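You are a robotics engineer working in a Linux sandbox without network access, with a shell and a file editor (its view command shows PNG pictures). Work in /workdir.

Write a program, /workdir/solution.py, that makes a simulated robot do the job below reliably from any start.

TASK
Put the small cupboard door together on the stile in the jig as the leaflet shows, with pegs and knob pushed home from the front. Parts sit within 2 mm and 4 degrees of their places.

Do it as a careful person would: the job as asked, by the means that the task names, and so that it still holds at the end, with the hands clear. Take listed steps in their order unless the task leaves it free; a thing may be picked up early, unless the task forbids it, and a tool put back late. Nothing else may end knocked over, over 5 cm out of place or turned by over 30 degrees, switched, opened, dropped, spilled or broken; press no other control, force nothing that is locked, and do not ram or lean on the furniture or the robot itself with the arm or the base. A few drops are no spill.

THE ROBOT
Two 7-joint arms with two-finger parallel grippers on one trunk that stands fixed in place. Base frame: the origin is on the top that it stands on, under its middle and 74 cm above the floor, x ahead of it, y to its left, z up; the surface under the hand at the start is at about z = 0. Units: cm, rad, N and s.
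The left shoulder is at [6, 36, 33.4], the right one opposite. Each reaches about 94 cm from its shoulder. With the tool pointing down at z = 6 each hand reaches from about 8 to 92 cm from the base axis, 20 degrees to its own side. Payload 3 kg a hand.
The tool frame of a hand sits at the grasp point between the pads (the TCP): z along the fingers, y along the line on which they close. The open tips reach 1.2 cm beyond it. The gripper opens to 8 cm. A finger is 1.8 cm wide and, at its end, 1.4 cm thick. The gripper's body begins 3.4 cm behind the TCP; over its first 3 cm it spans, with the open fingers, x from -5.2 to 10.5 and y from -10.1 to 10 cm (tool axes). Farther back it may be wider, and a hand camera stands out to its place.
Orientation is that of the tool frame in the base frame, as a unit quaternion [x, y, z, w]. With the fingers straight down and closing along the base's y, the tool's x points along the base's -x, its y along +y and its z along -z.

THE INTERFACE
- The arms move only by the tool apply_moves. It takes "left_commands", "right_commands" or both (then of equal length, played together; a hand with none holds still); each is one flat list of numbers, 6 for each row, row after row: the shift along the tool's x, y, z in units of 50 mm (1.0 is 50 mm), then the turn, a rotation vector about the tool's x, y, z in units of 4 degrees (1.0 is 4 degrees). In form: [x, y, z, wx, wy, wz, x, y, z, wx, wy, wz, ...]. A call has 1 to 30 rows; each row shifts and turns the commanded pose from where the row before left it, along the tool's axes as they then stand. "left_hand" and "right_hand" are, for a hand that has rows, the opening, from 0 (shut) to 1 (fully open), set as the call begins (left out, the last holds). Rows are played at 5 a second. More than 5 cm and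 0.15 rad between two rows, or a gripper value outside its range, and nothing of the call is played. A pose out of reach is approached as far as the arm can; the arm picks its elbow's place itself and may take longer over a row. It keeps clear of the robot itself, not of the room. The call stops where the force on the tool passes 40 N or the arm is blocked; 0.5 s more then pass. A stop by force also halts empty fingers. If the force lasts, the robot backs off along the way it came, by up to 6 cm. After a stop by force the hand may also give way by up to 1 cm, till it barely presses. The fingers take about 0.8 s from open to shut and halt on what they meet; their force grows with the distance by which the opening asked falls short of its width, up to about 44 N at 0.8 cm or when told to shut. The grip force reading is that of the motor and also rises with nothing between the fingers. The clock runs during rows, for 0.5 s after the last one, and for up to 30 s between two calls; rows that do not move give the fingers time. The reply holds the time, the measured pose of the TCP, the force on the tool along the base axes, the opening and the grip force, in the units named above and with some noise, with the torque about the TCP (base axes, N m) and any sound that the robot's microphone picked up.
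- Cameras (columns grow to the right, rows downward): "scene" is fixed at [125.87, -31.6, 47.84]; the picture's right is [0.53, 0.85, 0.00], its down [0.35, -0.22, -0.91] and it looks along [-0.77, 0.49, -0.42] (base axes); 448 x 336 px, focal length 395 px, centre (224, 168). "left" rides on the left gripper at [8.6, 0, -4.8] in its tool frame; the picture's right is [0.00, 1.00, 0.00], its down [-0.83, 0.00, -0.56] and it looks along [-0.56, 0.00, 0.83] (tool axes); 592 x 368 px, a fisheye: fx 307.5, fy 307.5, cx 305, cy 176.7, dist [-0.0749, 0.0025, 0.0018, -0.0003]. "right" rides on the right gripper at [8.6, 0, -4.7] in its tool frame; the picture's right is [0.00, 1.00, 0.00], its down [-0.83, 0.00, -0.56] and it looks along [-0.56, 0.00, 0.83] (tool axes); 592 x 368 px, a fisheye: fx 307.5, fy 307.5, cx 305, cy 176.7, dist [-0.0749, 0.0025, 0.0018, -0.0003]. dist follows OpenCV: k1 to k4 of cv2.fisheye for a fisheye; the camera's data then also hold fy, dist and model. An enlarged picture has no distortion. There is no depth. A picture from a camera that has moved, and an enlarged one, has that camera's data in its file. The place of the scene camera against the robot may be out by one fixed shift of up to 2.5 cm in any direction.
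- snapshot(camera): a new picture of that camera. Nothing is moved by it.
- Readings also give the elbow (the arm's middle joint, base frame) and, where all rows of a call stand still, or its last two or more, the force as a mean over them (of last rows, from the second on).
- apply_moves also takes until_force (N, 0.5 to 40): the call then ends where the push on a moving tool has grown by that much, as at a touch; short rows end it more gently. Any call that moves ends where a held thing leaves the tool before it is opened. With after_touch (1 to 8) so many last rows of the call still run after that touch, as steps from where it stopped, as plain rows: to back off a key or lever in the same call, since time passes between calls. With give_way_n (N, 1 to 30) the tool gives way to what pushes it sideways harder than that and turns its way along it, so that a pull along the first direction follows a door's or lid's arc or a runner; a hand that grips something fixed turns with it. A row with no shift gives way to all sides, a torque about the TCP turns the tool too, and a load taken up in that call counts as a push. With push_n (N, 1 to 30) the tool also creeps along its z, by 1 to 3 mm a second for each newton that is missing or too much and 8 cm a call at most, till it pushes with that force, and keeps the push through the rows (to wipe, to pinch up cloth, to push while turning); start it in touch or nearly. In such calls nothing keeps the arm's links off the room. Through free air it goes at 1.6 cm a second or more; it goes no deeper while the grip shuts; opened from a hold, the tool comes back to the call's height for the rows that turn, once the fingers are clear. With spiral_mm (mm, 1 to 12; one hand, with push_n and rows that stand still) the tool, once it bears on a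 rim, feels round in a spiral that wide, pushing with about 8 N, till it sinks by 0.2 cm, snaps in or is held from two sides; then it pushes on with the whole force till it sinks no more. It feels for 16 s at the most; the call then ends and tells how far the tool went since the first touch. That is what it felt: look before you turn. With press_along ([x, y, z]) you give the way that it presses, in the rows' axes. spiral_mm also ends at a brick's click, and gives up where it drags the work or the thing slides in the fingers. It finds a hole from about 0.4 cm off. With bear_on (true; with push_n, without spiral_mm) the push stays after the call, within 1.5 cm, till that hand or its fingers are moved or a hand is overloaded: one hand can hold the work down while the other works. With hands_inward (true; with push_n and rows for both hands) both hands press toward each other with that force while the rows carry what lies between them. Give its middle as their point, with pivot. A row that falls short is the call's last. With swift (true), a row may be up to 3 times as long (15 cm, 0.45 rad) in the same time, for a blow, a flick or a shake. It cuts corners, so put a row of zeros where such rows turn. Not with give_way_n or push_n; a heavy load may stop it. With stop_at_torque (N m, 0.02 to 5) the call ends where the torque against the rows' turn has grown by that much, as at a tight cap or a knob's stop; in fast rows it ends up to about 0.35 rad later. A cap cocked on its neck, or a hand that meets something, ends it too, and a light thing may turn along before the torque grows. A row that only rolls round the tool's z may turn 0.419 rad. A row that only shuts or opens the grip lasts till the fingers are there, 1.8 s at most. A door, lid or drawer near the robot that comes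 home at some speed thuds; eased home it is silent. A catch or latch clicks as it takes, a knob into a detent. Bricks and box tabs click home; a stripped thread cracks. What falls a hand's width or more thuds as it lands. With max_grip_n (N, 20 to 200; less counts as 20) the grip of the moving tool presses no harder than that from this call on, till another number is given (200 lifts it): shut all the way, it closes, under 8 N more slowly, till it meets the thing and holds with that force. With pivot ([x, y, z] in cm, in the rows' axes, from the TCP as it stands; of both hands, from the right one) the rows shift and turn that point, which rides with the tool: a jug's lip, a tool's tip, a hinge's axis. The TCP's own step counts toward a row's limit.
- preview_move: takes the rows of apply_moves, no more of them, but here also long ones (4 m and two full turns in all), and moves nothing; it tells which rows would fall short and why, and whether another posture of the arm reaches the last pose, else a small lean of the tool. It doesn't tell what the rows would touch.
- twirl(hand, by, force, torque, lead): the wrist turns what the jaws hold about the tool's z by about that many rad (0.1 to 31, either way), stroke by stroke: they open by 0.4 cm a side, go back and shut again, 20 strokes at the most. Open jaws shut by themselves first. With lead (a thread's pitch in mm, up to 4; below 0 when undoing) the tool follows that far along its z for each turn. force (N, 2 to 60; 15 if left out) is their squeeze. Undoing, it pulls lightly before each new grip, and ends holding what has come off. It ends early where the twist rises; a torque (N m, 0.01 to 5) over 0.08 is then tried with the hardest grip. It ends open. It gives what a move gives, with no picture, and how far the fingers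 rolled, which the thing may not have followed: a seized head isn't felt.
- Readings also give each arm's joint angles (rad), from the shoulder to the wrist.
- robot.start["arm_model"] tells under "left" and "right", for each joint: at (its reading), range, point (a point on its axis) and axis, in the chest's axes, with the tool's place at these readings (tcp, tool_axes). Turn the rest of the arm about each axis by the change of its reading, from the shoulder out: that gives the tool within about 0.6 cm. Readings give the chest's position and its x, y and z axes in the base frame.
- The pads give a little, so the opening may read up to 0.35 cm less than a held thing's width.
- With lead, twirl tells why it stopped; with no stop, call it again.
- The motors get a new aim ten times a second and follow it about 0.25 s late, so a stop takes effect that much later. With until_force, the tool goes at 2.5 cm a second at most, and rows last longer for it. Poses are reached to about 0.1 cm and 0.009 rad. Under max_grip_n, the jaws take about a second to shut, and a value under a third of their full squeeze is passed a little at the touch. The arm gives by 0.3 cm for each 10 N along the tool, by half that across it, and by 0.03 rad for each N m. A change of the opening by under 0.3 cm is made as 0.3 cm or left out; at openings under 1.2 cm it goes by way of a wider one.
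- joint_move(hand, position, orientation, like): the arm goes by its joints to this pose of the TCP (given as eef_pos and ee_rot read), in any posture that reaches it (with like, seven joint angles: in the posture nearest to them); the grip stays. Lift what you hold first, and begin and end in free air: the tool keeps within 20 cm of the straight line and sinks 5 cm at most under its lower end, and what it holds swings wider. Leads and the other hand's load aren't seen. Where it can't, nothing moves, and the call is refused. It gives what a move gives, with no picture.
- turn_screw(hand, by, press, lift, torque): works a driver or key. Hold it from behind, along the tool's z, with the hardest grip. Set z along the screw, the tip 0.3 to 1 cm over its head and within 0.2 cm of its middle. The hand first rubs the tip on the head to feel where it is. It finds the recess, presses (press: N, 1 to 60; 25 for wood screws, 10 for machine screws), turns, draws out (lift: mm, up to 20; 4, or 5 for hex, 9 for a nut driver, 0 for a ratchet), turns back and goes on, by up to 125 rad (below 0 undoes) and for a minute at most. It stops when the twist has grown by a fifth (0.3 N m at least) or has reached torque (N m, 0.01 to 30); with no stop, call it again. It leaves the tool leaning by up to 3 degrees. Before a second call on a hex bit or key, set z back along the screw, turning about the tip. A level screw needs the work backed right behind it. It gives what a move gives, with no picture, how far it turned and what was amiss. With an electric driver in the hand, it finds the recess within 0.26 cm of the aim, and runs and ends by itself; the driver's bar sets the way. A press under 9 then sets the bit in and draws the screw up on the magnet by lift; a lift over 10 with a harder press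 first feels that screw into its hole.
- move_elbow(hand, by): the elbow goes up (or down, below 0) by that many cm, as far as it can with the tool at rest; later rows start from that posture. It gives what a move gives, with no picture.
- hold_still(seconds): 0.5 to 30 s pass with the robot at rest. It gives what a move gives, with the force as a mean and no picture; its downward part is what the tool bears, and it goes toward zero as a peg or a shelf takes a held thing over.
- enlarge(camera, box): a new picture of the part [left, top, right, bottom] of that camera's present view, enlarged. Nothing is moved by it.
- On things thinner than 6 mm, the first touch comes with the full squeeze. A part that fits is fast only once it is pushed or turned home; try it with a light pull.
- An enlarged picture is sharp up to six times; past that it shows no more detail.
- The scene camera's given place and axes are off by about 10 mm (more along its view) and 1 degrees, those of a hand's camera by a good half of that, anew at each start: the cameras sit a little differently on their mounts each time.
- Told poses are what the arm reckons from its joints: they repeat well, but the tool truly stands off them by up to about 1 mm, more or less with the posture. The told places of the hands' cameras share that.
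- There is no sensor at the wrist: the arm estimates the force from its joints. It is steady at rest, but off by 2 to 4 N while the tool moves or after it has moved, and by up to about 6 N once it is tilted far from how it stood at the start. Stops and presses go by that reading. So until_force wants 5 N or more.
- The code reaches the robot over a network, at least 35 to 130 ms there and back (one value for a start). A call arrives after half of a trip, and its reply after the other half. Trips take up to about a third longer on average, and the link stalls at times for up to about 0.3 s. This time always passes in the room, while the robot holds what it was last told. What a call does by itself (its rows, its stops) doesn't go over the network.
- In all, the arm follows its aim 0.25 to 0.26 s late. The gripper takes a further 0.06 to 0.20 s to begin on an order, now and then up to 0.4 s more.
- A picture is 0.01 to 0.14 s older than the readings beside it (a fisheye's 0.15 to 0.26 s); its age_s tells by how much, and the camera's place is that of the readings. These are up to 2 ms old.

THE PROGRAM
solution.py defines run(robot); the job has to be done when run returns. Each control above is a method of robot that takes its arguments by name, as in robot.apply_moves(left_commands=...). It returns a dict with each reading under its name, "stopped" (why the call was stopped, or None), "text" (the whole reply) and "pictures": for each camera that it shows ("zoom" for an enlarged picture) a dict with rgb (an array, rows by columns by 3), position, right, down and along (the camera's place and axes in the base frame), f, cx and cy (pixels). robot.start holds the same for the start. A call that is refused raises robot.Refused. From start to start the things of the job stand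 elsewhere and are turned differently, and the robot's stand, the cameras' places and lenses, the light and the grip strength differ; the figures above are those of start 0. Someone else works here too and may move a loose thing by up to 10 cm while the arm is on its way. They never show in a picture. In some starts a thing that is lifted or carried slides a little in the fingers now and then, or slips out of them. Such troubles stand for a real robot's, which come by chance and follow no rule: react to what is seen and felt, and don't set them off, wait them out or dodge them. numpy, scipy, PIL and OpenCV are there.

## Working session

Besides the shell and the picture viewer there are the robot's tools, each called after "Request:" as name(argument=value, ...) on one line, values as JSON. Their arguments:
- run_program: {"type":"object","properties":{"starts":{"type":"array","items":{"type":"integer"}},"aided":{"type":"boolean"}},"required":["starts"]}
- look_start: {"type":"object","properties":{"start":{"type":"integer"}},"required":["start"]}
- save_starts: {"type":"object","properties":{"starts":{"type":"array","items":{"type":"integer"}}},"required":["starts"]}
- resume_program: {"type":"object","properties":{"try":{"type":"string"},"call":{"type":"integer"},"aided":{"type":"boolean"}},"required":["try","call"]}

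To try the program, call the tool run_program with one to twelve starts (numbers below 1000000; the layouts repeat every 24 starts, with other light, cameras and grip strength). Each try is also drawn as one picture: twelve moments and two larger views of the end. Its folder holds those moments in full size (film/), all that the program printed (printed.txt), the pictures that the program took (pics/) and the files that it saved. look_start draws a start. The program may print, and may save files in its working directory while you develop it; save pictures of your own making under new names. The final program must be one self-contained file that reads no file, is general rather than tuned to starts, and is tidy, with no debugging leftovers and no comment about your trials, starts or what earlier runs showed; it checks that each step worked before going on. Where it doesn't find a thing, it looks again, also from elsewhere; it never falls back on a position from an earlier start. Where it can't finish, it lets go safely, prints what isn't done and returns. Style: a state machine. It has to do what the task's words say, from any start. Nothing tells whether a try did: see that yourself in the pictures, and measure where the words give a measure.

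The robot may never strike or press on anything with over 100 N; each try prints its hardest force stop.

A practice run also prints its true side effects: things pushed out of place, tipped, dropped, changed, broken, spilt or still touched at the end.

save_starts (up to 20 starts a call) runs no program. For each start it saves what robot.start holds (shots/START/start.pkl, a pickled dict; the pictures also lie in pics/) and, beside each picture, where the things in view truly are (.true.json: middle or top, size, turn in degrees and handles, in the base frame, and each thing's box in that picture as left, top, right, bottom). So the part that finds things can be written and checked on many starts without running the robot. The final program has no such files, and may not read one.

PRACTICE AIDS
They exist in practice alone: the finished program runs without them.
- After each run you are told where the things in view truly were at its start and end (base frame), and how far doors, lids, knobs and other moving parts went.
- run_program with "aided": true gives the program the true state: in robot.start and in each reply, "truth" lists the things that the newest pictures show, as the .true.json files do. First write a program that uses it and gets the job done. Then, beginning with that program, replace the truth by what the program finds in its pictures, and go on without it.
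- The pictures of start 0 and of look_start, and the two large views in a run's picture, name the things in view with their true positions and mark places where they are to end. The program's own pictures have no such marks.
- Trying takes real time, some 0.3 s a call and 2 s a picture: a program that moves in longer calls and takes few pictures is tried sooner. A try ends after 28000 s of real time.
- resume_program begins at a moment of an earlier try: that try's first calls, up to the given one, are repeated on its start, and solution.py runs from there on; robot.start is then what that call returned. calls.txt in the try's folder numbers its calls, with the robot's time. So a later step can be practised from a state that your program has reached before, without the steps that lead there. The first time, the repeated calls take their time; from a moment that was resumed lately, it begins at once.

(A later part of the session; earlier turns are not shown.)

```bash
cd /workdir; cat dev/tilts.py; python3 dev/tilts.py runs/042_* | cut -c1-200
```

```text
import sys,pickle,glob,numpy as np,re,os
for d in sys.argv[1:]:
    if 'together' not in open(d+'/printed.txt').read(): continue
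    f=open(d+'/rec.pkl','rb'); last=None
    while True:
        try: n,kw,r=pickle.load(f)
        except EOFError: break
        if not isinstance(r,str) and r.get('truth') and sum('peg' in t['name'] for t in r['truth'])==4 and sum('rail' in t['name'] for t in r['truth'])==3: last=r['truth']
    if not last: continue
    print(os.path.basename(d),[(t['name'][7:10],t['centre'][2],t['yaw'],t['tilt'],round(t['foot_top_z'][1]-t['foot_top_z'][0],1)) for t in sorted(last,key=lambda t:t['centre'][2]) if 'walnut' in t['name']], [t['tilt'] for t in last if re.search('rail|panel|stile',t['name'])])
042_start1020 [('peg', 6.3, 136.0, 93, 1.7), ('peg', 6.3, 136.0, 93, 1.7), ('doo', 17.8, 136.0, 93, 2.9), ('peg', 17.9, 135.0, 93, 1.7), ('peg', 17.9, 138.0, 93, 2.0)] [180, 0, 0, 180, 180, 0]
042_start1021 [('peg', 6.3, 136.0, 93, 1.7), ('peg', 6.3, 136.0, 93, 1.7), ('doo', 17.8, 136.0, 93, 2.9), ('peg', 17.9, 136.0, 93, 1.7), ('peg', 17.9, 136.0, 93, 1.7)] [180, 0, 180, 0, 0, 0]
042_start1022 [('peg', 6.3, 136.0, 93, 1.7), ('peg', 6.3, 136.0, 93, 1.7), ('doo', 17.8, 136.0, 93, 2.9), ('peg', 17.9, 136.0, 93, 1.7), ('peg', 17.9, 138.0, 93, 2.0)] [180, 0, 0, 180, 0, 0]
042_start1023 [('peg', 6.3, 136.0, 93, 1.7), ('peg', 6.3, 136.0, 93, 1.7), ('doo', 17.8, 136.0, 93, 2.9), ('peg', 17.9, 138.0, 93, 2.0), ('peg', 17.9, 136.0, 93, 1.7)] [180, 0, 180, 180, 0, 0]
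042_start1024 [('peg', 6.3, 134.0, 93, 1.7), ('peg', 6.3, 134.0, 93, 1.7), ('doo', 17.8, 134.0, 93, 2.9), ('peg', 17.9, 134.0, 93, 1.7), ('peg', 17.9, 135.0, 93, 1.7)] [180, 0, 0, 180, 0, 0]
042_start1025 [('peg', 6.3, 136.0, 93, 1.7), ('peg', 6.3, 136.0, 93, 1.7), ('doo', 17.8, 136.0, 93, 2.9), ('peg', 17.9, 134.0, 93, 1.7), ('peg', 17.9, 138.0, 93, 2.0)] [180, 0, 0, 0, 0, 0]
042_start1026 [('peg', 6.3, 136.0, 93, 1.7), ('peg', 6.3, 136.0, 93, 1.7), ('doo', 17.8, 136.0, 93, 2.9), ('peg', 17.9, 136.0, 93, 1.7), ('peg', 17.9, 136.0, 93, 1.7)] [180, 0, 180, 180, 0, 0]
042_start1027 [('peg', 6.3, 136.0, 93, 1.7), ('peg', 6.3, 136.0, 93, 1.7), ('doo', 17.8, 136.0, 93, 2.9), ('peg', 17.9, 136.0, 93, 1.7), ('peg', 17.9, 137.0, 92, 1.9)] [180, 0, 0, 0, 0, 0]
042_start1028 [('peg', 6.3, 136.0, 93, 1.7), ('peg', 6.3, 136.0, 93, 1.7), ('peg', 17.9, 136.0, 93, 1.7), ('peg', 17.9, 137.0, 93, 2.0), ('doo', 17.9, 137.0, 92, 3.2)] [180, 180, 180, 0, 0, 0]
042_start1029 [('peg', 6.3, 136.0, 93, 1.7), ('peg', 6.3, 136.0, 93, 1.7), ('doo', 17.8, 136.0, 93, 2.9), ('peg', 17.9, 136.0, 93, 1.7), ('peg', 17.9, 138.0, 93, 2.0)] [180, 0, 0, 0, 0, 0]
042_start1030 [('peg', 6.3, 136.0, 93, 1.7), ('peg', 6.3, 136.0, 93, 1.7), ('doo', 17.8, 136.0, 93, 2.9), ('peg', 17.9, 138.0, 93, 2.0), ('peg', 17.9, 136.0, 93, 1.7)] [180, 0, 0, 180, 0, 0]
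042_start1031 [('peg', 6.3, 135.0, 93, 1.7), ('peg', 6.3, 136.0, 93, 1.7), ('peg', 17.9, 136.0, 93, 1.7), ('peg', 17.9, 138.0, 93, 2.0), ('doo', 17.9, 136.0, 92, 3.1)] [180, 0, 180, 180, 0, 0]
```

```bash
cd /workdir && wc -l src/*.py && cat src/j_job.py
```

```text
   156 src/a_geom.py
   213 src/b_shapes.py
   127 src/c_models.py
   242 src/d_vision.py
   350 src/e_robot.py
   243 src/f_find.py
   390 src/g_grips.py
   125 src/h_door.py
   412 src/i_bench.py
   580 src/j_job.py
  2838 total


# ----------------------------------------------------------------------------
# The job
# ----------------------------------------------------------------------------
State = enum.Enum("State", "SURVEY SEARCH SORT CHOOSE SLIDE TAKE HAND_OVER LAY_DOWN INSERT VERIFY PRESS "
                           "CHECK RECOVER GIVE_UP FINISH END")
HOME = 0.12          # a part that stands out by less than this is home
TOLERANCE = 0.19     # and by less than this, once more pushing brings nothing
HOLDING = 8          # the least squeeze (N) of fingers that hold something
RELAYED = ("stile", "panel")     # the kinds that are large enough to go from hand to hand
PATIENCE = 45        # the effort that one part may take: 1 for each fresh choice, 2 for each setback


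class Job:
    """The state machine. Each state is the method of its name, which returns the next state."""

    def __init__(self, robot):
        self.rig = Rig(robot)
        self.bench = Bench(self.rig)
        self.slot = self.part = self.plan = self.helper = None
        self.state, self.trouble = State.SURVEY, Trouble("no way was found")
        self.efforts, self.tries, self.checks = collections.Counter(), 0, 0

    def run(self):
        while self.state is not State.END:
            log("---", self.state.name) if self.state.name not in "CHOOSE TAKE INSERT VERIFY" else None  # DBG
            checkpoint(self) if self.state.name in "CHOOSE CHECK" else None  # DBG
            try:
                self.state = getattr(self, self.state.name.lower())()
            except Exception as trouble:
                log(__import__('traceback').format_exc()) if not isinstance(trouble, Trouble) else None  # DBG
                log("!!! trouble in", self.state.name, trouble)  # DBG
                self.trouble, self.rig.unseen = trouble, Boxes()
                self.state = (State.FINISH if self.state is State.GIVE_UP
                              else State.RECOVER if self.may_spend(2) else State.GIVE_UP)

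    def may_spend(self, effort):
        """Count the effort against the present stage of the work. Tells whether there is patience left."""
        stage = sum(slot.done for slot in self.bench.slots)
        self.efforts[stage] += effort
        return self.efforts[stage] <= PATIENCE

    # -- finding -------------------------------------------------------------
    def survey(self):
        if not self.bench.survey():
            raise Trouble("the board does not show clearly")
        return State.CHOOSE

    def search(self):
        """Look for what is lost. A rail that lies on something unknown is first taken off it."""
        bench = self.bench
        near = bench.lost[0].near
        cover = next((rail for rail in bench.loose("rail") if rail.bottom > DECK + 1), None)
        if cover and near is None:
            bench.lost[0].near = cover.middle
            self.rig.unseen = Boxes.span(both(10, cover.middle[0]), both(10, cover.middle[1]), (0, cover.bottom))
            return self.make_room([cover])
        bench.reset()
        bench.search(carry(bench.home, self.rig.rng.uniform((-35, -15, 0), (25, 20, 0))) if near is None else near)
        if bench.lost:
            bench.lost[0].near = None
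            bench.survey()
        if bench.lost:
            raise Trouble(f"a {bench.lost[0].kind} is not to be found")
        return State.CHOOSE

    def sort(self):
        """Tell the middle rail from the end rails, and their grooved sides, by looking at the sides."""
        bench = self.bench
        rails = [b for b in bench.bodies if b.kind == "rail"]
        for rail, side in itertools.product(bench.loose("rail"), (-1, 1)):
            if sort_rails(rails)[2] < 1.9 and abs(rail.grooves[int(side > 0)]) < 0.7 and not bench.read_side(rail, side):
                bench.lose(rail, rail.middle)
                bench.views = []
                return State.SEARCH
        if bench.views:
            bench.calibrate()
        middle, ends, lead = sort_rails(rails)
        log("lead", lead)  # DBG
        if lead < 0.7:
            doubtful = min(bench.loose("rail"), key=lambda rail: np.abs(rail.grooves).sum() + rail.moves / 2)
            doubtful.grooves /= 2
            return self.make_room([doubtful])
        middle.shape = MIDDLE_RAIL
        for rail, side in ends.items():
            rail.shape = END_RAIL
            if side == 0:
                rail.place, rail.grooves = rail.place @ turn(Z, math.pi), rail.grooves[::-1]
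        return State.CHOOSE

    # -- planning ------------------------------------------------------------
    def plan_for(self, part, slot):
        def liking(tools, targets):
            """A hand is better whose camera looks down, at the leading end, and into the place."""
            tips = np.einsum("nba,nb->na", tools[:, :3, :3], targets[:, :3, 3] + slot.lead * slot.way - tools[:, :3, 3])
            sight = unit(carry(inv(CAMERA_MOUNT), tips))
            into = np.einsum("nab,nb->na", (tools @ CAMERA_MOUNT)[:, :3, :3], sight) @ slot.way
            return (3 * np.maximum(np.arccos(sight[:, 2]) - 0.4, 0) + 5 * np.maximum(0.5 - into, 0)
                    + 10 * np.maximum(into - 0.9, 0) * slot.is_pin + 2 * (tools[:, 2, 0] > 0.5))

        place = moved(slot.pose, -slot.is_pin * (0.9 if part.base in self.rig.arms else 0.3) * slot.way)
        return choose(self.rig, part, [place @ t for t in slot.turns], (slot.depth + 3.5) * slot.way, liking)

    def errands(self):
        """The best order for what comes next, as slot, part and plan; all rails are thought through together."""
        bench = self.bench
        step = next(step for step in bench.steps if not all(slot.part for slot in step))
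        slots = [slot for slot in step if not slot.part]
        parts = [p for p in bench.loose(step[0].kind) if (p.shape is MIDDLE_RAIL) == (step[0].name == "middle rail")]
        orders = []
        for slot, part in itertools.product(slots if step[0].kind == "rail" else slots[:1], parts):
            orders.append([(slot, part, self.plan_for(part, slot))])
            if part.kind == "rail" and len(bench.loose("rail")) > 1:
                before = part.place
                slot.part, part.base, part.place = part, bench.hinge, slot.place
                orders[-1] += self.errands()
                slot.part, part.base, part.place = None, bench.board, before
        return min(orders, key=lambda order: sum(plan.cost if plan else 100 - k for k, (_, _, plan) in enumerate(order)))

    def choose(self):
        bench = self.bench
        if not self.may_spend(1):
            return State.GIVE_UP
        if not (bench.found and bench.track()):
            return State.SURVEY
        if any(arm.load for arm in self.rig.arms):
            return self.carry_on()
        self.tries = 0
        if bench.lost:
            return State.SEARCH
        if any(rail.shape is RAIL for rail in bench.loose("rail")):
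            return State.SORT
        self.slot = next((slot for slot in bench.slots if slot.part and not slot.done), None)
        if self.slot:
            return State.VERIFY
        if all(slot.done for slot in bench.slots):
            return State.CHECK
        errands = self.errands()
        awkward = [part for _, part, plan in errands if plan is None]
        if awkward and awkward[0].kind in RELAYED:
            self.slot, self.part, _ = errands[0]
            self.plan = choose_lift(self.rig, self.part)
            if self.plan:
                return State.TAKE
        if awkward:
            try:
                return self.make_room(awkward if awkward[0].kind == "rail" else bench.loose(awkward[0].kind))
            except Trouble:
                if errands[0][2] is None:
                    raise
        self.slot, self.part, self.plan = errands[0]
        return State.TAKE

    def carry_on(self):
        """With a part in the hand: try its place again, or get a fresh grip by the other hand or by laying it down."""
        again, lay = self.slot and self.plan_for(self.part, self.slot), None
        if self.part.kind in RELAYED and (not (again and self.part.base.hold.sure) or self.tries >= 4):
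            self.plan = choose_relay(self.rig, self.part.base)
            if self.plan:
                return State.HAND_OVER
        if not again or self.tries >= 4:
            lay = self.plan_to_lay(self.part)
        if not (again or lay):
            raise Trouble(f"no place to lay the {self.part.kind} down")
        self.slot, self.plan = (None, lay) if lay else (self.slot, again)
        return State.LAY_DOWN if lay else State.INSERT

    def resting_places(self, part):
        bench = self.bench
        if part.kind == "rail":
            return [spot @ t for spot in free_spots(self.rig, bench.board, part) for t in HALF_TURNS]
        taken = [b.middle for b in bench.loose() if b is not part or part.kind != "stile"]
        racks = [bench.board.pose @ place for place in RACKS[part.kind]]
        turns = next(slot.turns for slot in bench.slots if slot.kind == part.kind)
        return [rack @ t for rack in racks if all(norm(rack[:3, 3] - m) > 2.5 for m in taken) for t in turns]

    def plan_to_lay(self, part):
        """A plan to lay the part where it is easy to take, or None.

        Failing that, a pin is laid on the open board, and a part in the hand is put back as it was taken.
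        """
        rig, board = self.rig, self.bench.board
        plan = choose(rig, part, self.resting_places(part), -LIFT * Z, worst=FAIR)
        if not plan and part.is_pin:
            plan = choose(rig, part, open_spots(board, part), -LIFT * Z, worst=ROUGH)
        if not plan and part.base in rig.arms:
            plan = choose(rig, part, [board.pose @ part.rest @ part.base.hold.tool @ part.place], -LIFT * Z)
        return plan

    def make_room(self, parts):
        """Plan to lay or slide one of the parts, or else a rail next to one, to where it is easy to take."""
        bench = self.bench
        neighbours = [rail for rail in bench.loose("rail") if rail not in parts
                      and any(rail.boxes.gaps(np.eye(4)[None], part.boxes)[0] < 3 for part in parts)]
        self.slot = None
        for self.part in sorted(parts + neighbours, key=lambda part: part.moves // 2):
            if self.part.moves >= 6:
                continue
            lay, slide = self.plan_to_lay(self.part), None
            if self.part.kind in RELAYED + ("rail",) and not (lay and (lay.hold.sure or self.part.moves % 2)):
                slide = choose_slide(self.rig, bench.board, self.part)
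            if lay or slide:
                self.plan = slide or lay
                self.part.moves += 1
                return State.SLIDE if slide else State.TAKE
        raise Trouble(f"no hand can get at the {parts[0].kind}")

    # -- handling ------------------------------------------------------------
    def approach(self, arm, part, q, gap):
        """Bring the hand before the part and look at it once more. Tells whether it is there."""
        rig = self.rig
        rig.jaws(arm, gap)
        rig.bring(arm, q)
        before = part.pose
        if not self.bench.refit(part, arm):
            self.bench.lose(part, part.middle)
            return False
        far, angle = apart(before, part.pose)
        return far < 0.8 and (angle < 0.12 or part.is_pin)

    def slide(self):
        """Come down behind a lying part with the shut fingers and push it along."""
        rig, part, plan, arm = self.rig, self.part, self.plan, self.plan.arm
        log("=====", "slide", arm.name, untwist(part.place), untwist(part.place @ plan.path[-1]), (part.pose @ plan.tool)[2, :3])  # DBG
        if not self.approach(arm, part, plan.q, 0):
            return State.CHOOSE
        start, behind = levelled(part.pose), moved(plan.tool, -STAND_OFF * plan.way)
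        rig.settle(arm, start @ behind @ shift(z=-1.2))
        rig.glide(arm, start @ behind, 0.3, until_force=5)
        if apart(arm.pose, start @ behind)[0] > 0.35:
            raise Trouble(f"the fingers did not get down behind the {part.kind}")
        marks = [arm.aim, start @ plan.tool, *start @ plan.path @ plan.tool]
        rig.play(arm, np.vstack([rig.rows(a, b, 0.6) for a, b in zip(marks, marks[1:])]), until_force=8)
        log("slid", arm.force, apart(arm.pose, marks[-1]))  # DBG
        reached = levelled(arm.pose @ inv(plan.tool))
        part.pose = moved(reached, (part.middle[2] - reached[2, 3]) * Z)
        rig.glide(arm, moved(reached @ behind, 0.2 * Z), 0.6)
        rig.glide(arm, arm.aim @ shift(z=-BACK))
        if not self.bench.refit(part, arm, 3.0, 0.5):
            self.bench.lose(part, part.middle)
        return State.CHOOSE

    def grasp(self, arm, part, hold, before):
        """Go from so far before the grip to it, and shut the fingers on the part."""
        rig, way_in = self.rig, part.pose @ hold.tool @ straddling(hold.width)
        rig.settle(arm, moved(way_in[0], before))
        if not all(rig.glide(arm, goal, 0.5, until_force=9) for goal in way_in):
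            raise Trouble(f"the hand met something on its way to the {part.kind}")
        rig.jaws(arm, 0)
        log("shut", arm.gap, hold.width, arm.force, arm.squeeze)  # DBG
        if abs(arm.gap + 0.08 - hold.width) > (0.25 if hold.sure else 0.45) or arm.squeeze < HOLDING:
            raise Trouble(f"the fingers missed the {part.kind}")
        part.base, part.place = arm, inv(hold.tool)
        arm.load, arm.hold = part, hold

    def take(self):
        rig, part, arm, hold = self.rig, self.part, self.plan.arm, self.plan.hold
        F = inv(self.bench.board.pose) @ (part.pose if self.plan.target is None else self.plan.target) @ hold.tool  # DBG
        log("=====", self.slot.name if self.slot else "lay " + part.kind, arm.name, round(self.plan.cost, 1), hold.sure, "x", F[:3, 0], "z", F[:3, 2], "at", F[:3, 3])  # DBG
        try:
            if not self.approach(arm, part, self.plan.q_pick, hold.gap):
                return State.CHOOSE
            part.rest = part.place
            self.grasp(arm, part, hold, -3.5 * (part.pose @ hold.tool)[:3, 2])
        except Trouble:
            part.failures.append((arm, hold.tool))
            raise
        if not rig.glide(arm, moved(arm.pose, LIFT * Z), 1.0):
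            raise Trouble(f"the {part.kind} did not come up")
        return State.CHOOSE if self.plan.target is None else State.INSERT if self.slot else State.LAY_DOWN

    def hand_over(self):
        """Hold the part out in the air, and take it over with the other hand."""
        rig, part, plan, taker, giver = self.rig, self.part, self.plan, self.plan.arm, self.part.base
        rig.jaws(taker, plan.hold.gap)
        rig.bring(giver, plan.q_place)
        self.feel_load(giver)
< truncated lines 291-295 >
...nch.see_held(giver, [taker, giver]):
            raise Trouble(f"the {part.kind} does not show between the hands")
        self.grasp(taker, part, plan.hold, -3.5 * (part.pose @ plan.hold.tool)[:3, 2])
        self.let_go(giver, taker)
        rig.park(giver)
        self.tries = 0
        return State.CHOOSE

    def let_go(self, arm, base):
        """Ease off any push, open the fingers and draw the hand back."""
        if apart(arm.aim, arm.pose)[0] > 0.15:
            self.rig.glide(arm, arm.pose, 0.3)
        self.rig.jaws(arm, arm.gap + 0.9)
        arm.load.ride(base)
        arm.load = None
        self.rig.glide(arm, arm.aim @ shift(z=-BACK))

    def lay_down(self):
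        rig, bench, part, arm, target = self.rig, self.bench, self.part, self.plan.arm, self.plan.target
        rig.bring(arm, self.plan.q_place)
        self.feel_load(arm)
        target = inv(bench.board.pose) @ target
        bench.measure(arm, bench.look(arm, around(part)), bench.board.pose @ target)
        goal = bench.board.pose @ target @ inv(part.place)
        rig.settle(arm, moved(goal, (3.2 if part.kind == "panel" else 1.2) * Z))
        rig.glide(arm, moved(goal, -0.4 * Z), 0.3, until_force=6)
        if abs(arm.middle[2] - goal[2, 3]) > 0.6 and self.tries < 6:
            raise Trouble(f"the {part.kind} did not come to rest")
        self.let_go(arm, bench.board)
        part.place = target
        if not bench.refit(part, arm, 1.5, 0.3):
            bench.lose(part, part.middle)
        return State.CHOOSE

    def feel_load(self, arm):
        if arm.gap < 0.3 or arm.squeeze < HOLDING:
            raise Trouble(f"the {self.part.kind} left the fingers")
        if abs(arm.gap - arm.hold.width) > 0.5:
            arm.hold = arm.hold._replace(width=arm.gap, sure=False)

    def tool_for(self, ahead):
        """The tool's pose with the held part so far before its place."""
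        slot, part = self.slot, self.part
        return moved(slot.nearest(part.pose, slot.pose), -ahead * slot.way) @ inv(part.place)

    def gauge(self, arm, earlier=()):
        """Measure the held part against its place. Gives the new views."""
        slot, part, bench = self.slot, self.part, self.bench
        self.feel_load(arm)
        window = CORNERS * slot.window @ bench.hinge.pose[:3, :3].T
        tip = part.middle + min(slot.lead, (slot.mouth - part.middle) @ slot.way) * slot.way
        views = bench.look(arm, np.vstack([tip + window, slot.mouth + window]), self.helper)
        held, door = bench.measure(arm, views, shift(*slot.mouth), earlier)
        if door < 0.6:
            bench.found = self.tries < 1
            raise Trouble("the door is not where it was")
        if held < 0.45:
            raise Trouble(f"the {part.kind} does not show in the hand")
        return views

    def left_to_go(self, arm):
        return (self.tool_for(0)[:3, 3] - arm.middle) @ self.slot.way

    def push(self, arm, aim, force, step=0.3):
        """Push the held part on till so much is left or the force is reached. Gives what is left."""
        way = self.slot.way
        self.rig.glide(arm, moved(arm.aim, (self.tool_for(aim) - arm.aim)[:3, 3] @ way * way), step, until_force=force)
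        self.feel_load(arm)
        left = self.left_to_go(arm)
        log("pushed", force, "left", round(left, 3), arm.force @ self.bench.hinge.pose[:3, :3], (arm.middle - self.tool_for(left)[:3, 3]) @ self.bench.hinge.pose[:3, :3])  # DBG
        return left

    def feel_in(self, arm):
        """Let the held part, which bears on a rim, feel round for its way in."""
        reply = self.rig.play(arm, np.zeros((3, 6)), push_n=10, spiral_mm=3.5,
                              press_along=(self.slot.way @ arm.pose[:3, :3]).tolist())
        log("spiral", reply["text"].split("\n")[-1][:200])  # DBG

    def enter(self, arm):
        """Push the held part in gently, and see that it has truly entered. Gives what is left."""
        slot, part = self.slot, self.part
        enough = 0.3 if part.kind == "panel" else 1.26 if slot.is_pin else slot.depth - 0.45
        aim, force = 0.8 if slot.is_pin else -0.4, 7 if slot.pinched else 10
        left = self.push(arm, aim, force)
        if slot.pinched:
            self.rig.wriggle(arm, slot.way)
            left = self.push(arm, aim, force)
        elif left > enough and self.tries:
            self.feel_in(arm)
            left = self.push(arm, aim, force)
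        if left < enough:
            held = part.place
            self.gauge(arm)
            left = self.left_to_go(arm)
            off, angle = apart(self.tool_for(left) @ part.place, part.pose)
            log("entered", round(left, 2), round(off, 2), round(angle, 3))  # DBG
            part.place = held if slot.is_pin else part.place
            if left < enough + 0.15 and off < 1.0 and angle < 0.4:
                return left
        raise Trouble(f"the {part.kind} does not go in")

    def drive_home(self, arm, left):
        """Push harder on the held part, which has entered, and let go of it."""
        slot, part = self.slot, self.part
        for force, aim in slot.pushes:
            if left > max(1.5 * aim, 0.08):
                left = self.push(arm, aim, force, 0.15)
        if left > (1.4 if slot.is_pin else 0.4):
            raise Trouble(f"the {part.kind} does not go home")
        slot.part, part.slot = part, slot
        slot.plan = self.plan._replace(hold=arm.hold) if arm.hold.sure else self.plan
        self.let_go(arm, self.bench.hinge)
        return State.PRESS if slot.is_pin else State.VERIFY

    def insert(self):
        rig, bench, slot, arm = self.rig, self.bench, self.slot, self.plan.arm
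        self.feel_load(arm)
        if apart(arm.pose, self.tool_for(slot.depth + 2))[0] > 1:
            rig.bring(arm, self.plan.q_place)
        bench.reset()
        rig.settle(arm, moved(self.tool_for(slot.depth + 2), bench.hinge.pose[:3, :3] @ slot.aside))
        self.feel_load(arm)
        way_in = [self.tool_for(ahead) for ahead in np.linspace(slot.depth + 0.6, 0, 4)]
        self.helper = bench.post_helper(arm, slot, way_in + [way_in[-1] @ shift(z=-BACK)])
        views = self.gauge(arm)
        if room_along(HAND + fingers(arm.gap), self.tool_for(0.9 * slot.is_pin)[None], rig.all_but(self.part),
                      -slot.depth * slot.way)[0] < -0.1:
            raise Trouble(f"the {self.part.kind} has slid too far in the fingers")
        rig.settle(arm, self.tool_for(slot.depth + 0.7))
        self.gauge(arm, views)
        rig.settle(arm, self.tool_for(slot.depth + 0.4))
        if slot.kind == "panel" and self.push(arm, slot.depth - 2.0, 10) > slot.depth - 1.7:
            raise Trouble("the panel does not pass between the tenons")
        return self.drive_home(arm, self.enter(arm))

    def verify(self):
        slot, bench = self.slot, self.bench
        if not bench.track():
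            return State.SURVEY
        out = bench.inspect(slot)
        if out is None and slot.is_pin and slot.presses < 2:
            return State.PRESS
        if out is None:
            bench.lose(slot.part, slot.part.middle)
            raise Trouble(f"the {slot.name} is not in its place")
        if out > (HOME if slot.presses < 2 else TOLERANCE):
            return State.PRESS
        slot.done = True
        return State.CHOOSE

    def press(self):
        """Bring home a part that stands out: pinch or poke a pin, take hold of any other and push again."""
        rig, slot, part = self.rig, self.slot, self.slot.part
        slot.presses += 1
        if slot.presses > 5:
            self.trouble = Trouble(f"the {slot.name} does not go home")
            return State.GIVE_UP
        if slot.is_pin:
            if not self.bench.track():
                return State.SURVEY
            (self.pinch_home if slot.pinched else self.poke_home)(-part.shape.edges[:, 0, 1].min())
            part.pose = slot.nearest(part.pose, slot.pose)
            return State.VERIFY
        self.part, self.plan = part, slot.plan
        arm, hold = self.plan.arm, self.plan.hold
        rig.jaws(arm, hold.width + 0.9)
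        rig.bring(arm, self.plan.q_place)
        if self.bench.standing_out(slot, self.bench.look(arm, around(part, 2.0))) is None:
            return State.VERIFY
        target = inv(self.bench.home) @ self.plan.target
        part.pose = moved(self.bench.board.pose @ target, part.middle - (self.bench.board.pose @ target)[:3, 3])
        self.grasp(arm, part, hold, -3 * slot.way)
        slot.part = part.slot = None
        return self.drive_home(arm, slot.depth)

    def reach_pin(self, tools, costs, gap):
        """Bring a hand to the best of the tool poses, which are given against the slot's place. Gives the arm."""
        rig, slot, tools = self.rig, self.slot, np.array(tools)
        poses, plans = slot.pose @ tools, []
        backs = -BACK * poses[:, :3, 2]
        free = room_along(HAND.grown(0.25) + fingers(gap), poses, rig.all_but(slot.part), backs) > 0.05
        for arm in rig.arms:
            q, awkward = postures_along(rig, arm, poses, [backs], rig.all_but(arm))
            plans += zip(np.where(free, costs + awkward, np.inf), itertools.repeat(arm), q, tools)
        cost, arm, q, tool = min(plans, key=lambda plan: plan[0])
        if not np.isfinite(cost):
            raise Trouble(f"no hand reaches the {slot.name}")
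        rig.jaws(arm, gap)
        rig.bring(arm, q)
        if self.bench.align(self.bench.look(arm, carry(slot.pose, CORNERS * [5, 4, 3])), slot.pose) < 0.45:
            raise Trouble("the door does not show clearly")
        rig.settle(arm, slot.pose @ tool @ shift(z=-4))
        if not rig.glide(arm, slot.pose @ tool, 0.5, until_force=9):
            raise Trouble(f"the hand met something at the {slot.name}")
        return arm

    def pinch_home(self, head):
        """Squeeze a pin, whose head is so long, and its stile together."""
        rig, slot, width = self.rig, self.slot, head + 2.0
        over = shift(0, 2 - width / 2, 0) @ turn(X, math.pi * (slot.place[2, 2] < 0))
        ways = grid((0, -0.3, 0.3), (-1, 1))
        arm = self.reach_pin([over @ pinch(side * Y, lean, (0, 0, 0)) for lean, side in ways], abs(ways[:, 0]), width + 3.4)
        rig.jaws(arm, 0)
        rig.read(rig.robot.hold_still(seconds=0.7))
        log("pinched", arm.name, arm.gap, width, arm.force @ self.bench.hinge.pose[:3, :3])  # DBG
        there = arm.gap > width - 0.5
        rig.jaws(arm, width + 2.0)
        rig.glide(arm, arm.aim @ shift(z=-BACK))
        if not there:
            self.bench.lose(slot.part, slot.part.middle)
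            raise Trouble(f"the {slot.name} is not in its hole")

    def poke_home(self, head):
        """Push on the end of a pin, whose head is so long, with the edge of the shut fingers."""
        rig, slot = self.rig, self.slot
        ways = grid(np.array([35, 40, 45, 50, 60]) * DEG, (0, math.pi))
        tools = [shift(y=-head - 2) @ edgewise(tilt) @ turn(Z, flip) for tilt, flip in ways]
        arm = self.reach_pin(tools, abs(ways[:, 0] - 45 * DEG), 0)
        start, force = arm.aim, 1 + 7 * slot.presses
        rig.glide(arm, moved(start, (2.1 + 0.04 * force) * slot.way), 0.15, until_force=force)
        log("poked", arm.name, (arm.middle - start[:3, 3]) @ self.bench.hinge.pose[:3, :3], arm.force @ self.bench.hinge.pose[:3, :3])  # DBG
        rig.glide(arm, start, 0.7)
        rig.glide(arm, start @ shift(z=-BACK))

    def check(self):
        """Look over the whole door once more; a part that does not show in its place is looked at closely."""
        self.checks += 1
        doubtful = self.bench.review() if self.checks < 3 else []
        for slot in doubtful:
            slot.done = False
        return State.CHOOSE if doubtful else State.FINISH

    # -- when something went wrong ---------------------------------------------
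    def over_rest(self, part):
        return norm((part.middle - carry(self.bench.board.pose, part.rest[:3, 3]))[:2]) < 3

    def recover(self):
        """Find out what the hands hold, and draw them back. A part that slips as it is lifted is set down again."""
        rig, bench, slot = self.rig, self.bench, self.slot
        rig.read(rig.robot.hold_still(seconds=1.0))
        if isinstance(self.trouble, Knock):
            bench.found = False
        for arm in sorted(rig.arms, key=lambda arm: bool(arm.load)):
            part = arm.load
            if part and arm.squeeze < HOLDING:
                rig.jaws(arm, 0)
            if part and arm.gap < 0.3:
                if not self.over_rest(part):
                    bench.lose(part, part.middle)
                part.base, part.place, arm.load = bench.board, part.rest, None
            elif part and abs(arm.gap - arm.hold.width) > 0.5 and self.over_rest(part):
                rig.glide(arm, moved(arm.pose, -LIFT * Z), 0.4, until_force=5)
                self.let_go(arm, bench.board)
                part.place = part.rest
            if arm.load:
                self.tries += 1
                if slot and apart(arm.pose, self.tool_for(slot.depth / 2))[0] < slot.depth / 2 + 1.5:
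                    if slot.pinched:
                        rig.wriggle(arm, slot.way, min(self.left_to_go(arm) - slot.depth, 0))
                    rig.glide(arm, moved(arm.aim, (self.left_to_go(arm) - slot.depth - 2) * slot.way), 0.6)
                elif rig.clearance(arm, arm.q, rig.shell(arm), rig.obstacles(arm))[0] < 1.5:
                    rig.glide(arm, moved(arm.pose, LIFT * Z), until_force=15)
            elif rig.clearance(arm, arm.q, rig.shell(arm), rig.obstacles(arm))[0] < 1.5:
                rig.jaws(arm, max(arm.gap + 0.9, arm.hold.width + 0.9 if part else 0))
                rig.glide(arm, arm.pose @ shift(z=-BACK), until_force=15)
        for arm in rig.arms:
            if not arm.load:
                with contextlib.suppress(Trouble):
                    rig.park(arm)
        return State.CHOOSE

    def give_up(self):
        """Put down what a hand still holds."""
        rig, part, self.slot = self.rig, self.part, None
        for arm in rig.arms:
            if arm.load:
                with contextlib.suppress(Trouble, rig.robot.Refused):
                    self.plan = self.plan_to_lay(part)
                    if self.plan:
                        self.lay_down()
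            if arm.load:
                rig.glide(arm, moved(arm.pose, -arm.middle[2] * Z), 0.5, until_force=6)
                self.let_go(arm, self.bench.board)
        return State.FINISH

    def finish(self):
        for arm in self.rig.arms:
                self.rig.park(arm)
        undone = [slot.name for slot in self.bench.slots if not slot.done]
        print(f"Not done: {', '.join(undone)} ({self.trouble})" if undone else "The door is together.")
        return State.END


def run(robot):
    (restored(robot) if robot.start["time"] > 1 else Job(robot)).run()  # DBG
    return  # DBG
    Job(robot).run()
```

```bash
cd /workdir && cat dev/build.sh && cat src/h_door.py
```

```text
#!/bin/sh
# usage: build.sh [extra files appended before the recorder]; "final" builds without the recorder
cd /workdir
if [ "$1" = final ]; then cat src/*.py | grep -v '# DBG' > solution.py; else cat src/*.py "$@" dev/rec.py > solution.py; fi
python3 -m py_compile solution.py && wc -l solution.py


# ----------------------------------------------------------------------------
# The door: its places in the leaflet's order, and the sorting of the rails
# ----------------------------------------------------------------------------
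HALF_TURNS = [np.eye(4)] + [turn(axis, math.pi) for axis in (X, Y, Z)]
ROLLS = [turn(Y, a * DEG) for a in range(-90, 91, 15)]


def rolled(m, up):
    """The pose turned about its y till its z is nearest to up."""
    return frame(m[:3, 1], up, m[:3, 3]) @ frame(Y, Z, (0, 0, 0))


# For each kind of part: its way in, how far it goes in, how far its leading end is ahead of its origin,
# the half size of a picture of that end, and a step aside from which its own hand's camera sees its place.
Fitting = collections.namedtuple("Fitting", "inward depth lead window aside")
FITTINGS = {"rail": Fitting(-Z, 2.4, 6.9, (4.5, 2, 3.5), (0, 0, 1)),
            "panel": Fitting(-Z, 11.95, 5.05, (6.5, 2, 4), (0, -2, 0)),
            "stile": Fitting(-Z, 2.4, 1.6, (13, 2, 4), (0, -5, 0)),
            "peg": Fitting(Y, SHANK, SHANK, (2.5, 3, 2.5), (0, -1, 2.5)),
            "knob": Fitting(Y, SHANK, SHANK, (2.5, 3.5, 2.5), (0, -1, 3))}


class Slot:
    """The place of one part in the hinge stile's frame.

    The part may sit there in any of the turns, and goes into the parts in the host slots.
    """

    def __init__(self, name, kind, hinge, place, turns, hosts=()):
        self.name, self.kind, self.hinge, self.place, self.turns, self.hosts = name, kind, hinge, place, turns, hosts
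        self.inward, self.depth, self.lead, self.window, self.aside = FITTINGS[kind]
        self.is_pin = turns is ROLLS
        self.corners = np.outer({"stile": JOINTS[::2], "panel": both(3.5)}.get(kind, [0]), X)
        self.viewing = 26 if kind == "stile" else 13 if self.is_pin else 18
        self.pinched = self.is_pin and bool(hosts)     # nothing backs the door up there
        self.pushes = ([(7, 0.1)] if self.pinched else [(10, 0.4), (20, 0.4)] if self.is_pin
                       else [(20, -0.8), (30, -1.2)])     # after entering: a force, and how much is to be left
        self.part, self.plan, self.done, self.presses = None, None, False, 0

    @property
    def way(self):
        return self.hinge.pose[:3, :3] @ self.inward

    @property
    def mouth(self):
        """Where the part's leading end begins to go in."""
        return self.pose[:3, 3] + (self.lead - self.depth) * self.way

    @property
    def pose(self):
        """The place, shifted and swung to suit the hosts as they now stand at its mouth."""
        hosts, mouth = [h for h in self.hosts if h.part], self.place[:3, 3] + (self.lead - self.depth) * self.inward
        if not hosts:
            return self.hinge.pose @ self.place
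        spots = [mouth if self.is_pin else np.append(h.place[0, 3], mouth[1:]) for h in hosts]
        offs = np.array([carry(h.part.place @ inv(h.nearest(h.part.place)), s) - s for h, s in zip(hosts, spots)])
        along = np.array(spots)[:, 0] - mouth[0]
        swing = along @ offs[:, 1] / (along @ along + 10)
        offs[:, 1] -= swing * along
        middle = (offs.min(axis=0) + offs.max(axis=0)) / 2
        return self.hinge.pose @ shift(*mouth + middle) @ turn(Z, swing) @ shift(*-mouth) @ self.place

    def nearest(self, m, place=None):
        """The place in the one of its turns that is nearest to m."""
        place = self.place if place is None else place
        if self.is_pin:
            return rolled(place, m[:3, 2])
        return min((place @ t for t in self.turns), key=lambda p: apart(p, m)[1])


def door_steps(hinge):
    middle = Slot("middle rail", "rail", hinge, shift(0, 0, 6.1), HALF_TURNS)
    ends = [Slot("end rail", "rail", hinge, shift(x, 0, 6.1) @ turn(Z, math.pi * (x > 0)), HALF_TURNS[:2])
            for x in JOINTS[::2]]
    panels = [Slot("panel", "panel", hinge, shift(x / 2, 0, 6.1), HALF_TURNS, (middle, end))
              for x, end in zip(JOINTS[::2], ends)]
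    stile = Slot("knob stile", "stile", hinge, shift(0, 0, 12.2) @ turn(X, math.pi), HALF_TURNS[:1], [middle] + ends)
    pegs = [Slot("peg", "peg", hinge, shift(x, -1, z), ROLLS, hosts)
            for z, hosts in ((HOLE, ()), (12.2 - HOLE, (stile,))) for x in JOINTS[::2]]
    knob = Slot("knob", "knob", hinge, shift(0, -1, 12.2 - HOLE), ROLLS, (stile,))
    return [[middle], ends, panels, [stile], pegs, [knob]]


GROOVE_SPOTS = grid(np.linspace(-0.85, 0.85, 18), np.linspace(-3.8, 3.8, 20))


def side_points(rail, side):
    """Points across and along one of the rail's narrow sides: (across, along, 3)."""
    return carry(rail.pose, np.insert(GROOVE_SPOTS, 0, 1.65 * side, axis=1)).reshape(18, 20, 3)


def side_in_sight(rail, side, eye, screens):
    """Along the side, where the eye sees the whole of its breadth, and how squarely."""
    points = side_points(rail, side)
    seen = ~screens.hide(eye, points.reshape(-1, 3)).reshape(18, 20).any(axis=0)
    sight = inv(rail.pose)[:3, :3] @ unit(eye - points.mean(axis=(0, 1)))
    return seen, side * sight[0]


def groove_evidence(view, rail, side, screens):
    """How much the view speaks for (up to 1) or against (down to -1) a groove: steps up and down across the side."""
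    seen, square = side_in_sight(rail, side, view.eye, screens + view.robot_boxes)
    pixels, inside = view.project(side_points(rail, side))
    seen &= inside.all(axis=0)
    if seen.sum() < 6 or square < 0.35 or norm(pixels[0, 10] - pixels[-1, 10]) < 22:
        return 0.0
    profiles = np.log(view.pick(view.light, pixels[2:-2, seen]) + 8)
    steps = np.median(profiles[2:] - profiles[:-2], axis=1)
    step = max(min(steps.max(), -steps.min()), 0.01)
    log("groove", side, round(float(step), 2), round(square, 2), seen.sum())  # DBG
    return float(np.clip(math.log(step / 0.11) / 0.6, -1, 1))


def sort_rails(rails):
    """The likeliest middle rail with the grooved side of each of the others, and the lead of that reading."""
    readings = []
    for middle in rails:
        ends = [r for r in rails if r is not middle]
        for sides in itertools.product((0, 1), repeat=len(ends)):
            readings.append((middle.grooves.sum() + sum(r.grooves[s] for r, s in zip(ends, sides)),
                             middle, dict(zip(ends, sides))))
    readings.sort(key=lambda reading: -reading[0])
    return readings[0][1], readings[0][2], readings[0][0] - readings[1][0]
```

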